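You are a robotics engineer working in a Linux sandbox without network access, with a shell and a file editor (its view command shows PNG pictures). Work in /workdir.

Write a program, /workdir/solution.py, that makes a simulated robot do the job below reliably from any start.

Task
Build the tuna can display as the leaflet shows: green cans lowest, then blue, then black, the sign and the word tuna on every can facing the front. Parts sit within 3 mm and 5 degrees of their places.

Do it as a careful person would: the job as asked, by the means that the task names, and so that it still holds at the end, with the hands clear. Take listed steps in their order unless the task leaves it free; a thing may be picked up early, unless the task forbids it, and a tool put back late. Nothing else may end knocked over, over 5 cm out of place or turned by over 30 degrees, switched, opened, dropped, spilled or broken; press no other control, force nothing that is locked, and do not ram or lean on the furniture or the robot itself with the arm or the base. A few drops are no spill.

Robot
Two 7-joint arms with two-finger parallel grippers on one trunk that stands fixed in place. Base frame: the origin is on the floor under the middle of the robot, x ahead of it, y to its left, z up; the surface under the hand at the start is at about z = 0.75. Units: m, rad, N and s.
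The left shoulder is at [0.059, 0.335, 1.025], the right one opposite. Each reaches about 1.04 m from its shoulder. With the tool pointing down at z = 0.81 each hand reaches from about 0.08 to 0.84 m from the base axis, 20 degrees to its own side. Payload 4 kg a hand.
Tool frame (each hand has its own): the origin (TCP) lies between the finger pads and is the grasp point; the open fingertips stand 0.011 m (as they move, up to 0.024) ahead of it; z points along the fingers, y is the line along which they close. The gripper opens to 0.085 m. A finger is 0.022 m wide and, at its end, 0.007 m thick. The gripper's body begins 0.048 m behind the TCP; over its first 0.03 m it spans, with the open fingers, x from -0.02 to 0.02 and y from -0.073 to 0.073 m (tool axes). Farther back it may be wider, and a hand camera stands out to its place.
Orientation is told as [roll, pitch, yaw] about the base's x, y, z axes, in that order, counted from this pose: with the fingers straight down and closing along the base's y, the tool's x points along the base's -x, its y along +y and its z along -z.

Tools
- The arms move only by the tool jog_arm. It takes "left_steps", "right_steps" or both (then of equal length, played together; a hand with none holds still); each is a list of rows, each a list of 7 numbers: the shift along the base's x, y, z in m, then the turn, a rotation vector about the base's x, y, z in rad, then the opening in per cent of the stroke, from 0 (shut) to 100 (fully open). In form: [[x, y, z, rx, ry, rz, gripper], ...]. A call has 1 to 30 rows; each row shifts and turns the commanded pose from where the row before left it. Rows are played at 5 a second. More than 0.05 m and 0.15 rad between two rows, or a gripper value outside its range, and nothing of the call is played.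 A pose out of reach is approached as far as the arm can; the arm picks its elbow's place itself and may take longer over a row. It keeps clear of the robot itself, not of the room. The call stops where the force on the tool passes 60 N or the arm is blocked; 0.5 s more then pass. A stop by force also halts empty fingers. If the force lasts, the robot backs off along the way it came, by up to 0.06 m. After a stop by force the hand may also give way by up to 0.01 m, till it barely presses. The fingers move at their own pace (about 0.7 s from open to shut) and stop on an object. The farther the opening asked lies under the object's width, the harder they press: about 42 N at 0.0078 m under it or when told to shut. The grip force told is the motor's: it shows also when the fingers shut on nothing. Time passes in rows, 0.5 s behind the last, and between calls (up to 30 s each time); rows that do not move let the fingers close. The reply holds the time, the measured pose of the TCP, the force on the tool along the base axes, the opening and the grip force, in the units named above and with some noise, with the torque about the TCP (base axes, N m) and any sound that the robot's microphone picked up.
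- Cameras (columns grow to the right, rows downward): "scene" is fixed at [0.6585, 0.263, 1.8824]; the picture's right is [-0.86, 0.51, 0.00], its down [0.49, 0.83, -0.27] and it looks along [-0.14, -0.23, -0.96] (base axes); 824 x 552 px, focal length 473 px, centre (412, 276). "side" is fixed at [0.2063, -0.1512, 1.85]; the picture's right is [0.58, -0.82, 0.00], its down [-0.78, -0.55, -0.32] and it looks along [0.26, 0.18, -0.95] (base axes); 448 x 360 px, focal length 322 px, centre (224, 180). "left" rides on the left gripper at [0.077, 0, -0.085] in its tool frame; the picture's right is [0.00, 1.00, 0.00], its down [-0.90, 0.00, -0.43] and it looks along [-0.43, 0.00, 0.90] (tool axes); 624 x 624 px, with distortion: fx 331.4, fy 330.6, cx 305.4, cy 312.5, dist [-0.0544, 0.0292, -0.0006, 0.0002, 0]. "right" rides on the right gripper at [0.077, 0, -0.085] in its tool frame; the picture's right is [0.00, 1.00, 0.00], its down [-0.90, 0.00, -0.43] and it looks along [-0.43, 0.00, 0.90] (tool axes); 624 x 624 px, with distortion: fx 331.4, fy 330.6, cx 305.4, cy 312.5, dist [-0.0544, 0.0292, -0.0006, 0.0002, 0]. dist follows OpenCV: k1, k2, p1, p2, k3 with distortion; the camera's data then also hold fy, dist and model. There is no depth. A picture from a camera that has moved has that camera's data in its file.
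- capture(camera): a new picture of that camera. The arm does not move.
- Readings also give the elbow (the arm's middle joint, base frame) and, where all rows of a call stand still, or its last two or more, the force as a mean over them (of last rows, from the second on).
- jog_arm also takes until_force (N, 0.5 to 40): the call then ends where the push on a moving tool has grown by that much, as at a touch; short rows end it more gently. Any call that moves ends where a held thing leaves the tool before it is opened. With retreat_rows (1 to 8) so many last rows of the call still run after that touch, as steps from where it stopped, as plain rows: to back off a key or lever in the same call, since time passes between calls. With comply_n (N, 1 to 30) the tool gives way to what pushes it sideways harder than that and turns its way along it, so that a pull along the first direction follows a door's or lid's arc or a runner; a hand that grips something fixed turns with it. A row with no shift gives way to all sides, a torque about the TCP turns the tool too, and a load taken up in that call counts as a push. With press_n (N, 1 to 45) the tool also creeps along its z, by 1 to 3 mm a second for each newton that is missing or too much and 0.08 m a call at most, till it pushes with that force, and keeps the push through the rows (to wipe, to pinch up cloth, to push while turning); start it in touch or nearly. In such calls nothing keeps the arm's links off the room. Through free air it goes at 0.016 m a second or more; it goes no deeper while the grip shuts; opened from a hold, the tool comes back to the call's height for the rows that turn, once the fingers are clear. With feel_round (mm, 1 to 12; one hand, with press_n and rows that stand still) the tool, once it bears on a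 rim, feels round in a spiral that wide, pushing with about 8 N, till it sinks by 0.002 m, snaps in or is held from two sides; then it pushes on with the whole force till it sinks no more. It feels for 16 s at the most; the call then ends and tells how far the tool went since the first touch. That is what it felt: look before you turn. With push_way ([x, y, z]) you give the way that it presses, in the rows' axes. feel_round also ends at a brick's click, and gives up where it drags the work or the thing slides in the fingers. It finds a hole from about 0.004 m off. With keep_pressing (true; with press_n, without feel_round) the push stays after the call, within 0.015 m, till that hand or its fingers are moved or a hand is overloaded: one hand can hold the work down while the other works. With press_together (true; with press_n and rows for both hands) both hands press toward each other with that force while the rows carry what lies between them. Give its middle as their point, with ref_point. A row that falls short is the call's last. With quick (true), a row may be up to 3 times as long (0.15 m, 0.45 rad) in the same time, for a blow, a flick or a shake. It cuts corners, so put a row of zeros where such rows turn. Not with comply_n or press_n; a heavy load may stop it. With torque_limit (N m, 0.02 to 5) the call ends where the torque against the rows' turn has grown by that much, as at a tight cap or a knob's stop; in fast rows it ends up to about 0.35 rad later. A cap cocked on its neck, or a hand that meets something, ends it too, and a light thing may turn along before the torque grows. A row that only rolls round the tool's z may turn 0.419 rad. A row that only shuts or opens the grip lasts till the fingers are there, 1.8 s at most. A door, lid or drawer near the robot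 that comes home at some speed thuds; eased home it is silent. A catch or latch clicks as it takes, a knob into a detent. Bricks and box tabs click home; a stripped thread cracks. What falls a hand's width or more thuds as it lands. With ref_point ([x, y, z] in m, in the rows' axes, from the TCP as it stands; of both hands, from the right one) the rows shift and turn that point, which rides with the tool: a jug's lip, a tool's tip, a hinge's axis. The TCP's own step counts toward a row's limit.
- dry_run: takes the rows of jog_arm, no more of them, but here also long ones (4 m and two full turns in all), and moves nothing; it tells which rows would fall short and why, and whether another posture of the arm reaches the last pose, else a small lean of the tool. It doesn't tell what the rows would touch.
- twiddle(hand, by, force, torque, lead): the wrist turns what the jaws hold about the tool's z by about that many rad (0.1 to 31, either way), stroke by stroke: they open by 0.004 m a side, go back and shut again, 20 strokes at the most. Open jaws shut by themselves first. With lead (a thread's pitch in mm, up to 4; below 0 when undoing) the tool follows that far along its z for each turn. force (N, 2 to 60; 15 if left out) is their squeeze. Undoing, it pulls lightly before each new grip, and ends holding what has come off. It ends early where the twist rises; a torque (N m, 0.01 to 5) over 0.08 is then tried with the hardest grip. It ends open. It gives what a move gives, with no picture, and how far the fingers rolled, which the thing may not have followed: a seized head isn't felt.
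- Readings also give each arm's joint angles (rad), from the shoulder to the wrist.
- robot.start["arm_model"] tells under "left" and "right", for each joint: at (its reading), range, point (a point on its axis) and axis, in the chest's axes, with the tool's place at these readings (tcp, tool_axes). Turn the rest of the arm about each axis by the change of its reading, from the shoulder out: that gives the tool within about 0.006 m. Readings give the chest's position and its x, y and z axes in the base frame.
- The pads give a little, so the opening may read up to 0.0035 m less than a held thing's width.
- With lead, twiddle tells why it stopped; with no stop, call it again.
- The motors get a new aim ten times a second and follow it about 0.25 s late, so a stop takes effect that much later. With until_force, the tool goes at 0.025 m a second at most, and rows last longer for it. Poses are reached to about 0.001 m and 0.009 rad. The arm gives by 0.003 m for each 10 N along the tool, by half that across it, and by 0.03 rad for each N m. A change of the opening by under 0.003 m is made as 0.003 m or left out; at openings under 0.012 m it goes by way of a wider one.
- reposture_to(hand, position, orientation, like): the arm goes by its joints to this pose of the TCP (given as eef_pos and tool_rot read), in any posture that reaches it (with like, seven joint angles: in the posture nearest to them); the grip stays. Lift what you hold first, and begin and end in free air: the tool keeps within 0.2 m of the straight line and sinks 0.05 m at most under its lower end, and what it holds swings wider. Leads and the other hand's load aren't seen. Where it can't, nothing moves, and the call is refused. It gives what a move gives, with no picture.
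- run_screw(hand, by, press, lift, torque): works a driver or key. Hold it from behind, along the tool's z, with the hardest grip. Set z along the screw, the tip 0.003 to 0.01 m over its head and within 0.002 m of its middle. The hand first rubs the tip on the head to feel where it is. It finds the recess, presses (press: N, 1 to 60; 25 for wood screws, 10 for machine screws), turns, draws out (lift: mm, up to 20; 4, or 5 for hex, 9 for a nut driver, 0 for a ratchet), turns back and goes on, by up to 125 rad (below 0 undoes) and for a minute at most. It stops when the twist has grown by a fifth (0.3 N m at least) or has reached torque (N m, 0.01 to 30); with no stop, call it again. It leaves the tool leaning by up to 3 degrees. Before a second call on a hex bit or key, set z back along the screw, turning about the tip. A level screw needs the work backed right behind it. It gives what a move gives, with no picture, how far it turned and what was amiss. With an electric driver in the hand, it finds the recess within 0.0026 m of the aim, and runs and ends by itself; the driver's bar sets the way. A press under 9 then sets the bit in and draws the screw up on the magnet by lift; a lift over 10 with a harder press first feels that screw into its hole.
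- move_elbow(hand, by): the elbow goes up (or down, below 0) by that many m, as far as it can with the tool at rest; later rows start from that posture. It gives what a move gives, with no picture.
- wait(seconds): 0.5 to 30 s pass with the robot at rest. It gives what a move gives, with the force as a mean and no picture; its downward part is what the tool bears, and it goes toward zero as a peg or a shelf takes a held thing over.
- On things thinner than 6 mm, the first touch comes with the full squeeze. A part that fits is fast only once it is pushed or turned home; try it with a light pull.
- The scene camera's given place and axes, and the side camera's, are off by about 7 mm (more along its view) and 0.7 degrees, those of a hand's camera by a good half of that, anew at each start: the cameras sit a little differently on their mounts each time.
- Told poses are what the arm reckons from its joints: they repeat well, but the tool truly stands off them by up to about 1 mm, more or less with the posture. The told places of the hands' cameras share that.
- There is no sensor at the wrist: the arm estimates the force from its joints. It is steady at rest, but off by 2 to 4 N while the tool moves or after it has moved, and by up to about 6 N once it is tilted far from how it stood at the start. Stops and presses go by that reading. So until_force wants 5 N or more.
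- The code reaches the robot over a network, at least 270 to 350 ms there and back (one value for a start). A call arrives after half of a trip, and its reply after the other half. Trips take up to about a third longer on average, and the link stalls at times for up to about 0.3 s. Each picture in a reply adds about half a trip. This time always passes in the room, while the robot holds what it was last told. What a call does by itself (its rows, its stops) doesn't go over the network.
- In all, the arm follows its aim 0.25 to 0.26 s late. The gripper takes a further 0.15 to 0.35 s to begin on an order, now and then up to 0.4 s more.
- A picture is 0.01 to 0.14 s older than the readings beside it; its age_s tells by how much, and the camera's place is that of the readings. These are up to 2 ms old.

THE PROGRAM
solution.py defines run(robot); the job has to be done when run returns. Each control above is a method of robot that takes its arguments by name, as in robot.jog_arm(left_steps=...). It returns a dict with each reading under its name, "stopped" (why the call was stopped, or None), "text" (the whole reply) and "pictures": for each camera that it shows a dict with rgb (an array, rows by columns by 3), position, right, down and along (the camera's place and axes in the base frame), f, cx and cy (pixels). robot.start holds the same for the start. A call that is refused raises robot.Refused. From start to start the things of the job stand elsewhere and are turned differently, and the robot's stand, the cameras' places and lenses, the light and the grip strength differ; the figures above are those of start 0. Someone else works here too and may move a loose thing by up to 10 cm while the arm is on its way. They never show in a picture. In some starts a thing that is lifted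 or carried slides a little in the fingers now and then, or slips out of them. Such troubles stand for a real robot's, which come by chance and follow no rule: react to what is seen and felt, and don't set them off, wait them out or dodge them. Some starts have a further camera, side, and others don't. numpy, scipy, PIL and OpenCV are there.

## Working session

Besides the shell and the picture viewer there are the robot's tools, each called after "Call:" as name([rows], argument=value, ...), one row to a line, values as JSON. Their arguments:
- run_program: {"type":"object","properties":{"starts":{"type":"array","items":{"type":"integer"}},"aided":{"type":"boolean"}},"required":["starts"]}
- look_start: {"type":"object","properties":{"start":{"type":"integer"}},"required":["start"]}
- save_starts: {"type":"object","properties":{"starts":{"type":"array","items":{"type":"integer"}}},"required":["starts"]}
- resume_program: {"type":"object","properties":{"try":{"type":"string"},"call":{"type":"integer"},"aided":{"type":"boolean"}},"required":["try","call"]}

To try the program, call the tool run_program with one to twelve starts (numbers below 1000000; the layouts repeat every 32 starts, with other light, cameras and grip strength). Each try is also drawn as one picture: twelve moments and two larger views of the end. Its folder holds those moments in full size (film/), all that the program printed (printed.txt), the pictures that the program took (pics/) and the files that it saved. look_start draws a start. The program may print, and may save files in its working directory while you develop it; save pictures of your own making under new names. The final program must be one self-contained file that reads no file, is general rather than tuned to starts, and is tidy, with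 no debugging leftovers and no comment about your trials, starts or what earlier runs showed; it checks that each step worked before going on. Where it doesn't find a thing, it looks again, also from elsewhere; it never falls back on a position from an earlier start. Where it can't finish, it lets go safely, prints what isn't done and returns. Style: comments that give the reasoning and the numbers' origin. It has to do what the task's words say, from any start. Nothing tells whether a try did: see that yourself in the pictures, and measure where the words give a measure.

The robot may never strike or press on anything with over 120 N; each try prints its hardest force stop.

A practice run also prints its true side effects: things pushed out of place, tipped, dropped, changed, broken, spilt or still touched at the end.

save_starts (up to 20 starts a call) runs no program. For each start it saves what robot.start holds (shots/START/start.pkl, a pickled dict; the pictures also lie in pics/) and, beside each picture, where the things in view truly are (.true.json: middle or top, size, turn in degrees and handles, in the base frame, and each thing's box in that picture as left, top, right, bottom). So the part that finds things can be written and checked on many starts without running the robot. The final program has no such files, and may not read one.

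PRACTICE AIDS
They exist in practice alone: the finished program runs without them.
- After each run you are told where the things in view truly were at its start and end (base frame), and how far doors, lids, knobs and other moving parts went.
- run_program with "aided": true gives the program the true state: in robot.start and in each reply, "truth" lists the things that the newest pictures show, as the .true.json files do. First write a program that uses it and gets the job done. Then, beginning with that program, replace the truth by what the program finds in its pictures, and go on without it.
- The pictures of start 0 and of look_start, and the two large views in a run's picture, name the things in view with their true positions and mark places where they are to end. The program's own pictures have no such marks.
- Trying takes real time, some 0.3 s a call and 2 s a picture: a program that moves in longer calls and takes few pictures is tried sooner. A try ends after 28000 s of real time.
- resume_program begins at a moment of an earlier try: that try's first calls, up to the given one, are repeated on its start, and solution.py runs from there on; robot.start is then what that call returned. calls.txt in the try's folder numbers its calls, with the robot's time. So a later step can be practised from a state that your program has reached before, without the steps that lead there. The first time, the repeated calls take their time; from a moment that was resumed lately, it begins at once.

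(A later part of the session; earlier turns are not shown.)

Call:
run_program(starts=[9,10,11,12,13,14,15,36,37,39], aided=true)

```text
start 9: the program ran to its end; ended at 123 s after 53 calls; force stops 0; side effects: none; picture: runs/013_start9/film.png
truly, at the start (base frame, m): display base middle [0.639, 0.111, 0.772], turned -89.0 degrees; display post middle [0.779, -0.351, 0.756], turned -84.0 degrees; small sweet corn can middle [0.569, 0.302, 0.769], turned 120.0 degrees; small sweet corn can middle [0.581, 0.438, 0.769], turned -137.0 degrees; small sweet corn can middle [0.658, 0.318, 0.769], turned -128.0 degrees; small sweet corn can middle [0.714, 0.414, 0.769], turned -90.0 degrees; long shelf middle [0.754, 0.553, 0.755], turned 90.0 degrees; small spring water can middle [0.566, -0.096, 0.769], turned -134.0 degrees; small spring water can middle [0.58, -0.183, 0.769], turned -78.0 degrees; small spring water can middle [0.606, -0.314, 0.769], turned -33.0 degrees; short shelf middle [0.781, -0.2, 0.755], turned -93.0 degrees; small hot pepper can middle [0.656, -0.081, 0.769], turned -53.0 degrees; small hot pepper can middle [0.667, -0.191, 0.769], turned -91.0 degrees; display sign middle [0.865, -0.21, 0.775], turned -95.0 degrees; leaflet middle [0.816, 0.11, 0.883], turned -90.0 degrees
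truly, at the end (base frame, m): display base middle [0.639, 0.111, 0.772], turned -89.0 degrees; display post middle [0.779, -0.351, 0.756], turned -84.0 degrees; small sweet corn can middle [0.569, 0.302, 0.769], turned 120.0 degrees; small sweet corn can middle [0.581, 0.438, 0.769], turned -137.0 degrees; small sweet corn can middle [0.658, 0.318, 0.769], turned -128.0 degrees; small sweet corn can middle [0.714, 0.414, 0.769], turned -90.0 degrees; long shelf middle [0.754, 0.553, 0.755], turned 90.0 degrees; small spring water can middle [0.566, -0.096, 0.769], turned -134.0 degrees; small spring water can middle [0.58, -0.183, 0.769], turned -78.0 degrees; small spring water can middle [0.606, -0.314, 0.769], turned -33.0 degrees; short shelf middle [0.781, -0.2, 0.755], turned -93.0 degrees; small hot pepper can middle [0.656, -0.081, 0.769], turned -53.0 degrees; small hot pepper can middle [0.667, -0.191, 0.769], turned -91.0 degrees; display sign middle [0.865, -0.21, 0.775], turned -95.0 degrees; leaflet middle [0.816, 0.11, 0.883], turned -90.0 degrees
: ''}
   EXTRA 16 {'every row is in reach': ''}
   EXTRA 21 {'every row is in reach': ''}
   EXTRA 25 {'every row is in reach': ''}
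   EXTRA 29 {'every row is in reach': ''}
   EXTRA 33 {'every row is in reach': ''}
   EXTRA 36 {'every row is in reach': ''}
   EXTRA 40 {'every row is in reach': ''}
   EXTRA 44 {'every row is in reach': ''}
Not done: The right arm has no free way back. Still to be placed: post, green can, green can, green can, green can, long shelf, blue can, blue can, blue can, short shelf, black can, black can, sign
The hands aren't clear: The right arm has no free way back.
 calls 53 t 122.8 cpu 22 MB 225

start 10: the program ran to its end; ended at 2314 s after 1278 calls; force stops 0; side effects: display post on the floor; display shelf short on the floor; mini pepper on the floor; picture: runs/013_start10/film.png
truly, at the start (base frame, m): display base middle [0.579, -0.1, 0.772], turned -89.0 degrees; display post middle [0.658, -0.554, 0.756], turned -71.0 degrees; small sweet corn can middle [0.499, 0.127, 0.769], turned 91.0 degrees; small sweet corn can middle [0.507, 0.205, 0.769], turned -101.0 degrees; small sweet corn can middle [0.585, 0.102, 0.769], turned -118.0 degrees; small sweet corn can middle [0.621, 0.233, 0.769], turned -55.0 degrees; long shelf middle [0.775, 0.269, 0.755], turned 101.0 degrees; small spring water can middle [0.529, -0.299, 0.769], turned -113.0 degrees; small spring water can middle [0.506, -0.387, 0.769], turned -67.0 degrees; small spring water can middle [0.527, -0.495, 0.769], turned -79.0 degrees; short shelf middle [0.736, -0.396, 0.755], turned -90.0 degrees; small hot pepper can middle [0.616, -0.3, 0.769], turned -57.0 degrees; small hot pepper can middle [0.602, -0.388, 0.769], turned -92.0 degrees; display sign middle [0.825, -0.407, 0.775], turned -87.0 degrees; leaflet middle [0.766, -0.09, 0.883], turned -90.0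 degrees
truly, at the end (base frame, m): display base middle [0.579, -0.1, 0.772], turned -89.0 degrees; display post middle [0.223, -0.134, 0.083], turned 77.0 degrees; small sweet corn can middle [0.561, -0.071, 0.783], turned -90.0 degrees; small sweet corn can middle [0.56, -0.01, 0.783], turned -88.0 degrees; small sweet corn can middle [0.562, -0.131, 0.783], turned -89.0 degrees; small sweet corn can middle [0.563, -0.191, 0.783], turned -88.0 degrees; long shelf middle [0.521, -0.105, 0.791], turned -90.0 degrees; small spring water can middle [0.47, -0.105, 0.776], turned -90.0 degrees; small spring water can middle [0.47, -0.165, 0.776], turned -90.0 degrees; small spring water can middle [0.464, -0.049, 0.776], turned -88.0 degrees; short shelf middle [0.242, -0.148, 0.005], turned -104.0 degrees; small hot pepper can middle [-1.116, -0.668, 0.027], turned 0.0 degrees; small hot pepper can middle [0.161, -0.093, 0.072], turned -100.0 degrees; display sign middle [0.627, -0.39, 0.775], turned -90.0 degrees; corn wheel middle [0.357, 0.578, 0.767], turned 104.0 degrees; corn wheel middle [0.284, 0.578, 0.767], turned 101.0 degrees
y row is in reach': ''}
   EXTRA 1227 {'every row is in reach': ''}
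   EXTRA 1231 {'every row is in reach': ''}
   EXTRA 1235 {'every row is in reach': ''}
   EXTRA 1239 {'every row is in reach': ''}
   EXTRA 1242 {'every row is in reach': ''}
   EXTRA 1254 {'every row is in reach': ''}
   EXTRA 1258 {'every row is in reach': ''}
   EXTRA 1262 {'every row is in reach': ''}
   EXTRA 1266 {'every row is in reach': ''}
the post isn't as it was
Not done: The sign won't go to its place. Still to be placed: sign
   EXTRA 1269 {'every row is in reach': ''}
   EXTRA 1275 {'every row is in reach': ''}
 calls 1277 t 2313.5 cpu 241 MB 251

start 11: the program ran to its end; ended at 1501 s after 872 calls; force stops 0; side effects: none; picture: runs/013_start11/film.png
truly, at the start (base frame, m): display base middle [0.549, 0.001, 0.772], turned -96.0 degrees; display post middle [0.71, -0.403, 0.756], turned -86.0 degrees; small sweet corn can middle [0.531, 0.213, 0.769], turned -73.0 degrees; small sweet corn can middle [0.52, 0.336, 0.769], turned -134.0 degrees; small sweet corn can middle [0.616, 0.22, 0.769], turned -128.0 degrees; small sweet corn can middle [0.713, 0.305, 0.769], turned -96.0 degrees; long shelf middle [0.696, 0.462, 0.755], turned -26.0 degrees; small spring water can middle [0.523, -0.2, 0.769], turned -119.0 degrees; small spring water can middle [0.521, -0.284, 0.769], turned -84.0 degrees; small spring water can middle [0.554, -0.393, 0.769], turned -55.0 degrees; short shelf middle [0.727, -0.291, 0.755], turned -87.0 degrees; small hot pepper can middle [0.616, -0.2, 0.769], turned -57.0 degrees; small hot pepper can middle [0.62, -0.305, 0.769], turned -73.0 degrees; display sign middle [0.821, -0.299, 0.775], turned -86.0 degrees
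truly, at the end (base frame, m): display base middle [0.549, 0.001, 0.772], turned -96.0 degrees; display post middle [0.583, -0.003, 0.846], turned 84.0 degrees; small sweet corn can middle [0.528, -0.028, 0.783], turned -96.0 degrees; small sweet corn can middle [0.523, -0.088, 0.783], turned -96.0 degrees; small sweet corn can middle [0.535, 0.033, 0.783], turned -94.0 degrees; small sweet corn can middle [0.54, 0.093, 0.783], turned -95.0 degrees; long shelf middle [0.627, 0.316, 0.755], turned 18.0 degrees; small spring water can middle [0.523, -0.2, 0.769], turned -119.0 degrees; small spring water can middle [0.521, -0.284, 0.769], turned -84.0 degrees; small spring water can middle [0.554, -0.393, 0.769], turned -55.0 degrees; short shelf middle [0.727, -0.291, 0.755], turned -87.0 degrees; small hot pepper can middle [0.616, -0.2, 0.769], turned -57.0 degrees; small hot pepper can middle [0.62, -0.305, 0.769], turned -73.0 degrees; display sign middle [0.821, -0.299, 0.775], turned -86.0 degrees
h': ''}
The fingers met something beside the long shelf.
   EXTRA 839 {'every row is in reach': ''}
   EXTRA 841 {'every row is in reach': ''}
   EXTRA 845 {'every row is in reach': ''}
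   EXTRA 849 {'every row is in reach': ''}
   EXTRA 853 {'every row is in reach': ''}
   EXTRA 857 {'every row is in reach': ''}
   EXTRA 859 {'every row is in reach': ''}
The fingers met something beside the long shelf.
Not done: The long shelf won't go to its place. Still to be placed: long shelf, blue can, blue can, blue can, short shelf, black can, black can, sign
   EXTRA 871 {'every row is in reach': ''}
 calls 872 t 1500.6 cpu 183 MB 251

start 12: the program ran to its end; ended at 1489 s after 770 calls; force stops 0; side effects: none; picture: runs/013_start12/film.png
truly, at the start (base frame, m): display base middle [0.634, 0.019, 0.772], turned -90.0 degrees; display post middle [0.763, -0.473, 0.756], turned -75.0 degrees; small sweet corn can middle [0.623, 0.218, 0.769], turned -65.0 degrees; small sweet corn can middle [0.627, 0.342, 0.769], turned -128.0 degrees; small sweet corn can middle [0.716, 0.22, 0.769], turned -128.0 degrees; small sweet corn can middle [0.714, 0.31, 0.769], turned -94.0 degrees; long shelf middle [0.767, 0.469, 0.755], turned 179.0 degrees; small spring water can middle [0.614, -0.192, 0.769], turned -103.0 degrees; small spring water can middle [0.625, -0.288, 0.769], turned -86.0 degrees; small spring water can middle [0.647, -0.382, 0.769], turned -70.0 degrees; short shelf middle [0.834, -0.29, 0.755], turned -93.0 degrees; small hot pepper can middle [0.703, -0.204, 0.769], turned -47.0 degrees; small hot pepper can middle [0.701, -0.295, 0.769], turned -101.0 degrees; display sign middle [0.92, -0.316, 0.775], turned -87.0 degrees
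truly, at the end (base frame, m): display base middle [0.634, 0.019, 0.772], turned -90.0 degrees; display post middle [0.668, 0.019, 0.846], turned 89.0 degrees; small sweet corn can middle [0.615, -0.011, 0.783], turned -91.0 degrees; small sweet corn can middle [0.618, 0.11, 0.783], turned -89.0 degrees; small sweet corn can middle [0.616, 0.05, 0.783], turned -90.0 degrees; small sweet corn can middle [0.615, -0.071, 0.783], turned -89.0 degrees; long shelf middle [0.633, 0.02, 0.807], turned -91.0 degrees; small spring water can middle [0.614, 0.02, 0.828], turned -91.0 degrees; small spring water can middle [0.614, -0.04, 0.828], turned -90.0 degrees; small spring water can middle [0.616, 0.081, 0.828], turned -89.0 degrees; short shelf middle [0.634, 0.019, 0.852], turned -91.0 degrees; small hot pepper can middle [0.616, -0.011, 0.873], turned -91.0 degrees; small hot pepper can middle [0.615, 0.05, 0.873], turned -91.0 degrees; display sign middle [0.667, 0.02, 0.933], turned -91.0 degrees
 is in reach': ''}
   EXTRA 685 {'every row is in reach': ''}
   EXTRA 687 {'every row is in reach': ''}
   EXTRA 700 {'every row is in reach': ''}
   EXTRA 709 {'every row is in reach': ''}
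   EXTRA 712 {'every row is in reach': ''}
   EXTRA 725 {'every row is in reach': ''}
   EXTRA 729 {'every row is in reach': ''}
   EXTRA 733 {'every row is in reach': ''}
   EXTRA 737 {'every row is in reach': ''}
   EXTRA 756 {'every row is in reach': ''}
   EXTRA 760 {'every row is in reach': ''}
   EXTRA 764 {'every row is in reach': ''}
The display is built.
   EXTRA 769 {'every row is in reach': ''}
 calls 770 t 1488.8 cpu 187 MB 251

start 13: the program ran to its end; ended at 1349 s after 740 calls; force stops 0; side effects: none; picture: runs/013_start13/film.png
truly, at the start (base frame, m): display base middle [0.633, 0.005, 0.772], turned -95.0 degrees; display post middle [0.789, -0.43, 0.756], turned -111.0 degrees; small sweet corn can middle [0.576, 0.199, 0.769], turned 177.0 degrees; small sweet corn can middle [0.573, 0.278, 0.769], turned -99.0 degrees; small sweet corn can middle [0.665, 0.204, 0.769], turned -132.0 degrees; small sweet corn can middle [0.654, 0.315, 0.769], turned -94.0 degrees; long shelf middle [0.817, 0.409, 0.755], turned -75.0 degrees; small spring water can middle [0.578, -0.188, 0.769], turned -133.0 degrees; small spring water can middle [0.594, -0.285, 0.769], turned -94.0 degrees; small spring water can middle [0.576, -0.373, 0.769], turned -46.0 degrees; short shelf middle [0.79, -0.308, 0.755], turned -90.0 degrees; small hot pepper can middle [0.667, -0.193, 0.769], turned -58.0 degrees; small hot pepper can middle [0.678, -0.298, 0.769], turned 77.0 degrees; display sign middle [0.867, -0.302, 0.775], turned -92.0 degrees; leaflet middle [0.816, 0.01, 0.883], turned -90.0 degrees
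truly, at the end (base frame, m): display base middle [0.633, 0.005, 0.772], turned -95.0 degrees; display post middle [0.666, 0.003, 0.846], turned 85.0 degrees; small sweet corn can middle [0.612, -0.023, 0.783], turned -96.0 degrees; small sweet corn can middle [0.606, -0.083, 0.783], turned -96.0 degrees; small sweet corn can middle [0.617, 0.036, 0.783], turned -95.0 degrees; small sweet corn can middle [0.624, 0.096, 0.783], turned -95.0 degrees; long shelf middle [0.632, 0.005, 0.807], turned -95.0 degrees; small spring water can middle [0.614, 0.007, 0.828], turned -96.0 degrees; small spring water can middle [0.609, -0.053, 0.828], turned -95.0 degrees; small spring water can middle [0.62, 0.067, 0.828], turned -95.0 degrees; short shelf middle [0.632, 0.006, 0.852], turned -94.0 degrees; small hot pepper can middle [0.612, -0.023, 0.873], turned -94.0 degrees; small hot pepper can middle [0.617, 0.036, 0.873], turned -95.0 degrees; display sign middle [0.666, 0.004, 0.933], turned -96.0 degrees
   SLID sign [ 0.2 -3.3  1.9] 2.1
   EXTRA 647 {'every row is in reach': ''}
   EXTRA 651 {'every row is in reach': ''}
   RETRY sign
   EXTRA 671 {'every row is in reach': ''}
   EXTRA 675 {'every row is in reach': ''}
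   EXTRA 679 {'every row is in reach': ''}
   RETRY sign
   EXTRA 699 {'every row is in reach': ''}
   EXTRA 703 {'every row is in reach': ''}
   EXTRA 707 {'every row is in reach': ''}
   EXTRA 728 {'every row is in reach': ''}
   EXTRA 731 {'every row is in reach': ''}
   EXTRA 735 {'every row is in reach': ''}
The display is built.
   EXTRA 739 {'every row is in reach': ''}
 calls 740 t 1348.6 cpu 176 MB 251

start 14: the program ran to its end; ended at 1214 s after 663 calls; force stops 0; side effects: none; picture: runs/013_start14/film.png
truly, at the start (base frame, m): display base middle [0.55, 0.005, 0.772], turned -93.0 degrees; display post middle [0.678, -0.465, 0.756], turned -86.0 degrees; small sweet corn can middle [0.513, 0.194, 0.769], turned -67.0 degrees; small sweet corn can middle [0.503, 0.334, 0.769], turned -102.0 degrees; small sweet corn can middle [0.601, 0.232, 0.769], turned -89.0 degrees; small sweet corn can middle [0.611, 0.346, 0.769], turned -102.0 degrees; long shelf middle [0.748, 0.403, 0.755], turned -86.0 degrees; small spring water can middle [0.51, -0.192, 0.769], turned -124.0 degrees; small spring water can middle [0.514, -0.274, 0.769], turned -84.0 degrees; small spring water can middle [0.542, -0.414, 0.769], turned -37.0 degrees; short shelf middle [0.728, -0.299, 0.755], turned -86.0 degrees; small hot pepper can middle [0.606, -0.188, 0.769], turned -61.0 degrees; small hot pepper can middle [0.609, -0.334, 0.769], turned -91.0 degrees; display sign middle [0.82, -0.331, 0.775], turned -90.0 degrees; leaflet middle [0.769, -0.001, 0.883], turned -90.0 degrees
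truly, at the end (base frame, m): display base middle [0.55, 0.005, 0.772], turned -93.0 degrees; display post middle [0.583, 0.003, 0.846], turned 87.0 degrees; small sweet corn can middle [0.53, -0.024, 0.783], turned -93.0 degrees; small sweet corn can middle [0.528, -0.084, 0.783], turned -94.0 degrees; small sweet corn can middle [0.533, 0.037, 0.783], turned -92.0 degrees; small sweet corn can middle [0.537, 0.096, 0.783], turned -93.0 degrees; long shelf middle [0.548, 0.005, 0.807], turned -93.0 degrees; small spring water can middle [0.53, 0.007, 0.828], turned -94.0 degrees; small spring water can middle [0.527, -0.055, 0.828], turned -93.0 degrees; small spring water can middle [0.533, 0.066, 0.828], turned -92.0 degrees; short shelf middle [0.549, 0.005, 0.852], turned -93.0 degrees; small hot pepper can middle [0.53, -0.024, 0.873], turned -93.0 degrees; small hot pepper can middle [0.533, 0.037, 0.873], turned -93.0 degrees; display sign middle [0.583, 0.003, 0.933], turned -93.0 degrees
every row is in reach': ''}
   EXTRA 597 {'every row is in reach': ''}
   EXTRA 601 {'every row is in reach': ''}
   EXTRA 605 {'every row is in reach': ''}
   EXTRA 607 {'every row is in reach': ''}
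   EXTRA 620 {'every row is in reach': ''}
   SLID sign [ 0.2 -0.2 -6.4] 0.4
   EXTRA 624 {'every row is in reach': ''}
   EXTRA 628 {'every row is in reach': ''}
   EXTRA 632 {'every row is in reach': ''}
   EXTRA 650 {'every row is in reach': ''}
   EXTRA 653 {'every row is in reach': ''}
   EXTRA 657 {'every row is in reach': ''}
The display is built.
   EXTRA 661 {'every row is in reach': ''}
 calls 662 t 1213.6 cpu 157 MB 249

start 15: the program ran to its end; ended at 1288 s after 683 calls; force stops 0; side effects: none; picture: runs/013_start15/film.png
truly, at the start (base frame, m): display base middle [0.638, 0.02, 0.772], turned -89.0 degrees; display post middle [0.761, -0.434, 0.756], turned -80.0 degrees; small sweet corn can middle [0.571, 0.221, 0.769], turned -73.0 degrees; small sweet corn can middle [0.568, 0.336, 0.769], turned -91.0 degrees; small sweet corn can middle [0.667, 0.212, 0.769], turned -126.0 degrees; small sweet corn can middle [0.673, 0.33, 0.769], turned -102.0 degrees; long shelf middle [0.823, 0.379, 0.755], turned 97.0 degrees; small spring water can middle [0.579, -0.185, 0.769], turned -149.0 degrees; small spring water can middle [0.586, -0.292, 0.769], turned -86.0 degrees; small spring water can middle [0.615, -0.402, 0.769], turned -19.0 degrees; short shelf middle [0.785, -0.303, 0.755], turned -87.0 degrees; small hot pepper can middle [0.666, -0.194, 0.769], turned -57.0 degrees; small hot pepper can middle [0.678, -0.3, 0.769], turned -86.0 degrees; display sign middle [0.881, -0.332, 0.775], turned -95.0 degrees; leaflet middle [0.816, 0.01, 0.883], turned -90.0 degrees
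truly, at the end (base frame, m): display base middle [0.638, 0.02, 0.772], turned -89.0 degrees; display post middle [0.672, 0.021, 0.846], turned 91.0 degrees; small sweet corn can middle [0.619, 0.049, 0.783], turned -88.0 degrees; small sweet corn can middle [0.618, 0.11, 0.783], turned -89.0 degrees; small sweet corn can middle [0.621, -0.01, 0.783], turned -89.0 degrees; small sweet corn can middle [0.623, -0.07, 0.783], turned -87.0 degrees; long shelf middle [0.638, 0.02, 0.807], turned -88.0 degrees; small spring water can middle [0.619, 0.019, 0.828], turned -89.0 degrees; small spring water can middle [0.622, -0.041, 0.828], turned -89.0 degrees; small spring water can middle [0.618, 0.08, 0.828], turned -88.0 degrees; short shelf middle [0.638, 0.02, 0.852], turned -89.0 degrees; small hot pepper can middle [0.621, -0.01, 0.873], turned -88.0 degrees; small hot pepper can middle [0.62, 0.05, 0.873], turned -88.0 degrees; display sign middle [0.673, 0.02, 0.933], turned -89.0 degrees
EXTRA 621 {'every row is in reach': ''}
   EXTRA 625 {'every row is in reach': ''}
   EXTRA 629 {'every row is in reach': ''}
   EXTRA 631 {'every row is in reach': ''}
   EXTRA 644 {'every row is in reach': ''}
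   SLID sign [ 0.  -1.2 -4.2] 1.1
   EXTRA 648 {'every row is in reach': ''}
   SLID sign [0.2 3.4 0.2] 1.0
   EXTRA 652 {'every row is in reach': ''}
   EXTRA 656 {'every row is in reach': ''}
   EXTRA 671 {'every row is in reach': ''}
   EXTRA 674 {'every row is in reach': ''}
   EXTRA 678 {'every row is in reach': ''}
The display is built.
   EXTRA 682 {'every row is in reach': ''}
 calls 683 t 1287.7 cpu 138 MB 257

start 36: the program ran to its end; ended at 184 s after 94 calls; force stops 0; side effects: none; picture: runs/013_start36/film.png
truly, at the start (base frame, m): display base middle [0.6, -0.051, 0.772], turned -88.0 degrees; display post middle [0.663, -0.506, 0.756], turned -98.0 degrees; small sweet corn can middle [0.578, 0.167, 0.769], turned -62.0 degrees; small sweet corn can middle [0.567, 0.284, 0.769], turned -117.0 degrees; small sweet corn can middle [0.666, 0.17, 0.769], turned -128.0 degrees; small sweet corn can middle [0.663, 0.27, 0.769], turned -65.0 degrees; long shelf middle [0.796, 0.326, 0.755], turned 74.0 degrees; small spring water can middle [0.57, -0.25, 0.769], turned -125.0 degrees; small spring water can middle [0.586, -0.335, 0.769], turned -76.0 degrees; small spring water can middle [0.611, -0.42, 0.769], turned -24.0 degrees; short shelf middle [0.797, -0.366, 0.755], turned -97.0 degrees; small hot pepper can middle [0.666, -0.25, 0.769], turned -57.0 degrees; small hot pepper can middle [0.671, -0.34, 0.769], turned -98.0 degrees; display sign middle [0.885, -0.352, 0.775], turned 92.0 degrees; leaflet middle [0.816, -0.04, 0.883], turned -90.0 degrees
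truly, at the end (base frame, m): display base middle [0.6, -0.051, 0.772], turned -88.0 degrees; display post middle [0.663, -0.506, 0.756], turned -98.0 degrees; small sweet corn can middle [0.578, 0.167, 0.769], turned -62.0 degrees; small sweet corn can middle [0.567, 0.284, 0.769], turned -117.0 degrees; small sweet corn can middle [0.666, 0.17, 0.769], turned -128.0 degrees; small sweet corn can middle [0.663, 0.27, 0.769], turned -65.0 degrees; long shelf middle [0.796, 0.326, 0.755], turned 74.0 degrees; small spring water can middle [0.57, -0.25, 0.769], turned -125.0 degrees; small spring water can middle [0.586, -0.335, 0.769], turned -76.0 degrees; small spring water can middle [0.611, -0.42, 0.769], turned -24.0 degrees; short shelf middle [0.797, -0.366, 0.755], turned -97.0 degrees; small hot pepper can middle [0.666, -0.25, 0.769], turned -57.0 degrees; small hot pepper can middle [0.671, -0.34, 0.769], turned -98.0 degrees; display sign middle [0.885, -0.352, 0.775], turned 92.0 degrees; corn wheel middle [0.334, 0.628, 0.767], turned 101.0 degrees; corn wheel middle [0.407, 0.628, 0.767], turned 104.0 degrees
w is in reach': ''}
   EXTRA 63 {'every row is in reach': ''}
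   EXTRA 67 {'every row is in reach': ''}
   EXTRA 71 {'every row is in reach': ''}
   EXTRA 75 {'every row is in reach': ''}
   EXTRA 77 {'every row is in reach': ''}
   EXTRA 81 {'every row is in reach': ''}
   EXTRA 85 {'every row is in reach': ''}
   EXTRA 89 {'every row is in reach': ''}
   EXTRA 93 {'every row is in reach': ''}
Not done: There is no post that a hand can bring. Still to be placed: post, green can, green can, green can, green can, long shelf, blue can, blue can, blue can, short shelf, black can, black can, sign
 calls 94 t 183.7 cpu 105 MB 250

start 37: the program crashed; ended at 268 s after 147 calls; force stops 0; side effects: none; picture: runs/013_start37/film.png
truly, at the start (base frame, m): display base middle [0.55, 0.017, 0.772], turned -81.0 degrees; display post middle [0.676, -0.432, 0.756], turned -79.0 degrees; small sweet corn can middle [0.531, 0.215, 0.769], turned -66.0 degrees; small sweet corn can middle [0.539, 0.312, 0.769], turned -110.0 degrees; small sweet corn can middle [0.616, 0.22, 0.769], turned -128.0 degrees; small sweet corn can middle [0.668, 0.351, 0.769], turned -84.0 degrees; long shelf middle [0.769, 0.365, 0.755], turned -88.0 degrees; small spring water can middle [0.534, -0.171, 0.769], turned -95.0 degrees; small spring water can middle [0.516, -0.262, 0.769], turned -71.0 degrees; small spring water can middle [0.538, -0.417, 0.769], turned -31.0 degrees; short shelf middle [0.736, -0.284, 0.755], turned -91.0 degrees; small hot pepper can middle [0.619, -0.184, 0.769], turned -54.0 degrees; small hot pepper can middle [0.608, -0.278, 0.769], turned -93.0 degrees; display sign middle [0.834, -0.347, 0.775], turned -89.0 degrees; leaflet middle [0.769, 0.023, 0.883], turned -90.0 degrees
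truly, at the end (base frame, m): display base middle [0.55, 0.017, 0.772], turned -81.0 degrees; display post middle [0.584, 0.022, 0.846], turned 98.0 degrees; small sweet corn can middle [0.531, 0.215, 0.769], turned -66.0 degrees; small sweet corn can middle [0.539, 0.312, 0.769], turned -110.0 degrees; small sweet corn can middle [0.616, 0.22, 0.769], turned -128.0 degrees; small sweet corn can middle [0.668, 0.351, 0.769], turned -84.0 degrees; long shelf middle [0.769, 0.365, 0.755], turned -88.0 degrees; small spring water can middle [0.534, -0.171, 0.769], turned -95.0 degrees; small spring water can middle [0.516, -0.262, 0.769], turned -71.0 degrees; small spring water can middle [0.538, -0.417, 0.769], turned -31.0 degrees; short shelf middle [0.736, -0.284, 0.755], turned -91.0 degrees; small hot pepper can middle [0.619, -0.184, 0.769], turned -54.0 degrees; small hot pepper can middle [0.608, -0.278, 0.769], turned -93.0 degrees; display sign middle [0.834, -0.347, 0.775], turned -89.0 degrees; leaflet middle [0.769, 0.023, 0.883], turned -90.0 degrees
Traceback (most recent call last):
  File "solution.py", line 1807, in run
    try: _run(REC)
         ~~~~^^^^^
  File "solution.py", line 1751, in run
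    job.build()
    ~~~~~~~~~^^
  File "solution.py", line 1725, in build
    post = self.step("post", Place(base, shift(z=(PLATE + POST_LENGTH / 2) * MM), (SOCKET_TOP - PLATE) * MM))
  File "solution.py", line 1700, in step
    self.park(arm)
    ~~~~~~~~~^^^^^
  File "solution.py", line 1368, in park
    if (distance(arm.tool, arm.home) < 0.02 or self.travel(arm, arm.home, unwind=True)
                                               ~~~~~~~~~~~^^^^^^^^^^^^^^^^^^^^^^^^^^^^
  File "solution.py", line 1356, in travel
    note("no route", arm.name, unwind, pose)  # DEV
    ~~~~^^^^^^^^^^^^^^^^^^^^^^^^^^^^^^^^^^^^
  File "solution.py", line 1797, in note
    print(f"{REC.n}/{REC.pic} t{REC.last['t']:.0f}",*out)
                                ~~~~~~~~^^^^^
KeyError: 't'
Traceback (most recent call last):
  File "solution.py", line 1811, in run
    open('notes.txt','w').write(''.join(LINES)); _print(''.join(l for l in LINES if not l[0].isdigit())[-600:],'calls',REC.n,'t',REC.last['t'],'cpu %.0f'%time.process_time(),'MB',resource.getrusage(0).ru_maxrss//1024)
                                                                                                                                 ~~~~~~~~^^^^^
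KeyError: 't'

start 39: the program ran to its end; ended at 3012 s after 1637 calls; force stops 0; side effects: display post on the floor; display shelf long on the floor; mini water on the floor; mini water on the floor; mini water on the floor; display shelf short on the floor; picture: runs/013_start39/film.png
truly, at the start (base frame, m): display base middle [0.615, -0.026, 0.772], turned -85.0 degrees; display post middle [0.715, -0.5, 0.756], turned -97.0 degrees; small sweet corn can middle [0.58, 0.164, 0.769], turned -69.0 degrees; small sweet corn can middle [0.599, 0.265, 0.769], turned -95.0 degrees; small sweet corn can middle [0.666, 0.17, 0.769], turned -128.0 degrees; small sweet corn can middle [0.693, 0.31, 0.769], turned 72.0 degrees; long shelf middle [0.818, 0.296, 0.755], turned -72.0 degrees; small spring water can middle [0.559, -0.222, 0.769], turned -124.0 degrees; small spring water can middle [0.571, -0.308, 0.769], turned -69.0 degrees; small spring water can middle [0.567, -0.456, 0.769], turned -49.0 degrees; short shelf middle [0.782, -0.333, 0.755], turned -91.0 degrees; small hot pepper can middle [0.664, -0.229, 0.769], turned -58.0 degrees; small hot pepper can middle [0.68, -0.364, 0.769], turned -105.0 degrees; display sign middle [0.872, -0.354, 0.775], turned -89.0 degrees; leaflet middle [0.816, -0.04, 0.883], turned -90.0 degrees
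truly, at the end (base frame, m): 
 '60 N', 'stops so far': 1}
   EXTRA 1630 {'hardest press of base, trunk or arm so far': '60 N', 'stops so far': 1}
   EXTRA 1631 {'hardest press of base, trunk or arm so far': '60 N', 'stops so far': 1}
   EXTRA 1632 {'hardest press of base, trunk or arm so far': '60 N', 'stops so far': 1}
   EXTRA 1633 {'hardest press of base, trunk or arm so far': '60 N', 'stops so far': 1}
   EXTRA 1634 {'every row is in reach': ''}
   EXTRA 1635 {'hardest press of base, trunk or arm so far': '60 N', 'stops so far': 1}
   EXTRA 1636 {'hardest press of base, trunk or arm so far': '60 N', 'stops so far': 1}
 calls 1636 t 3011.3 cpu 280 MB 251
```

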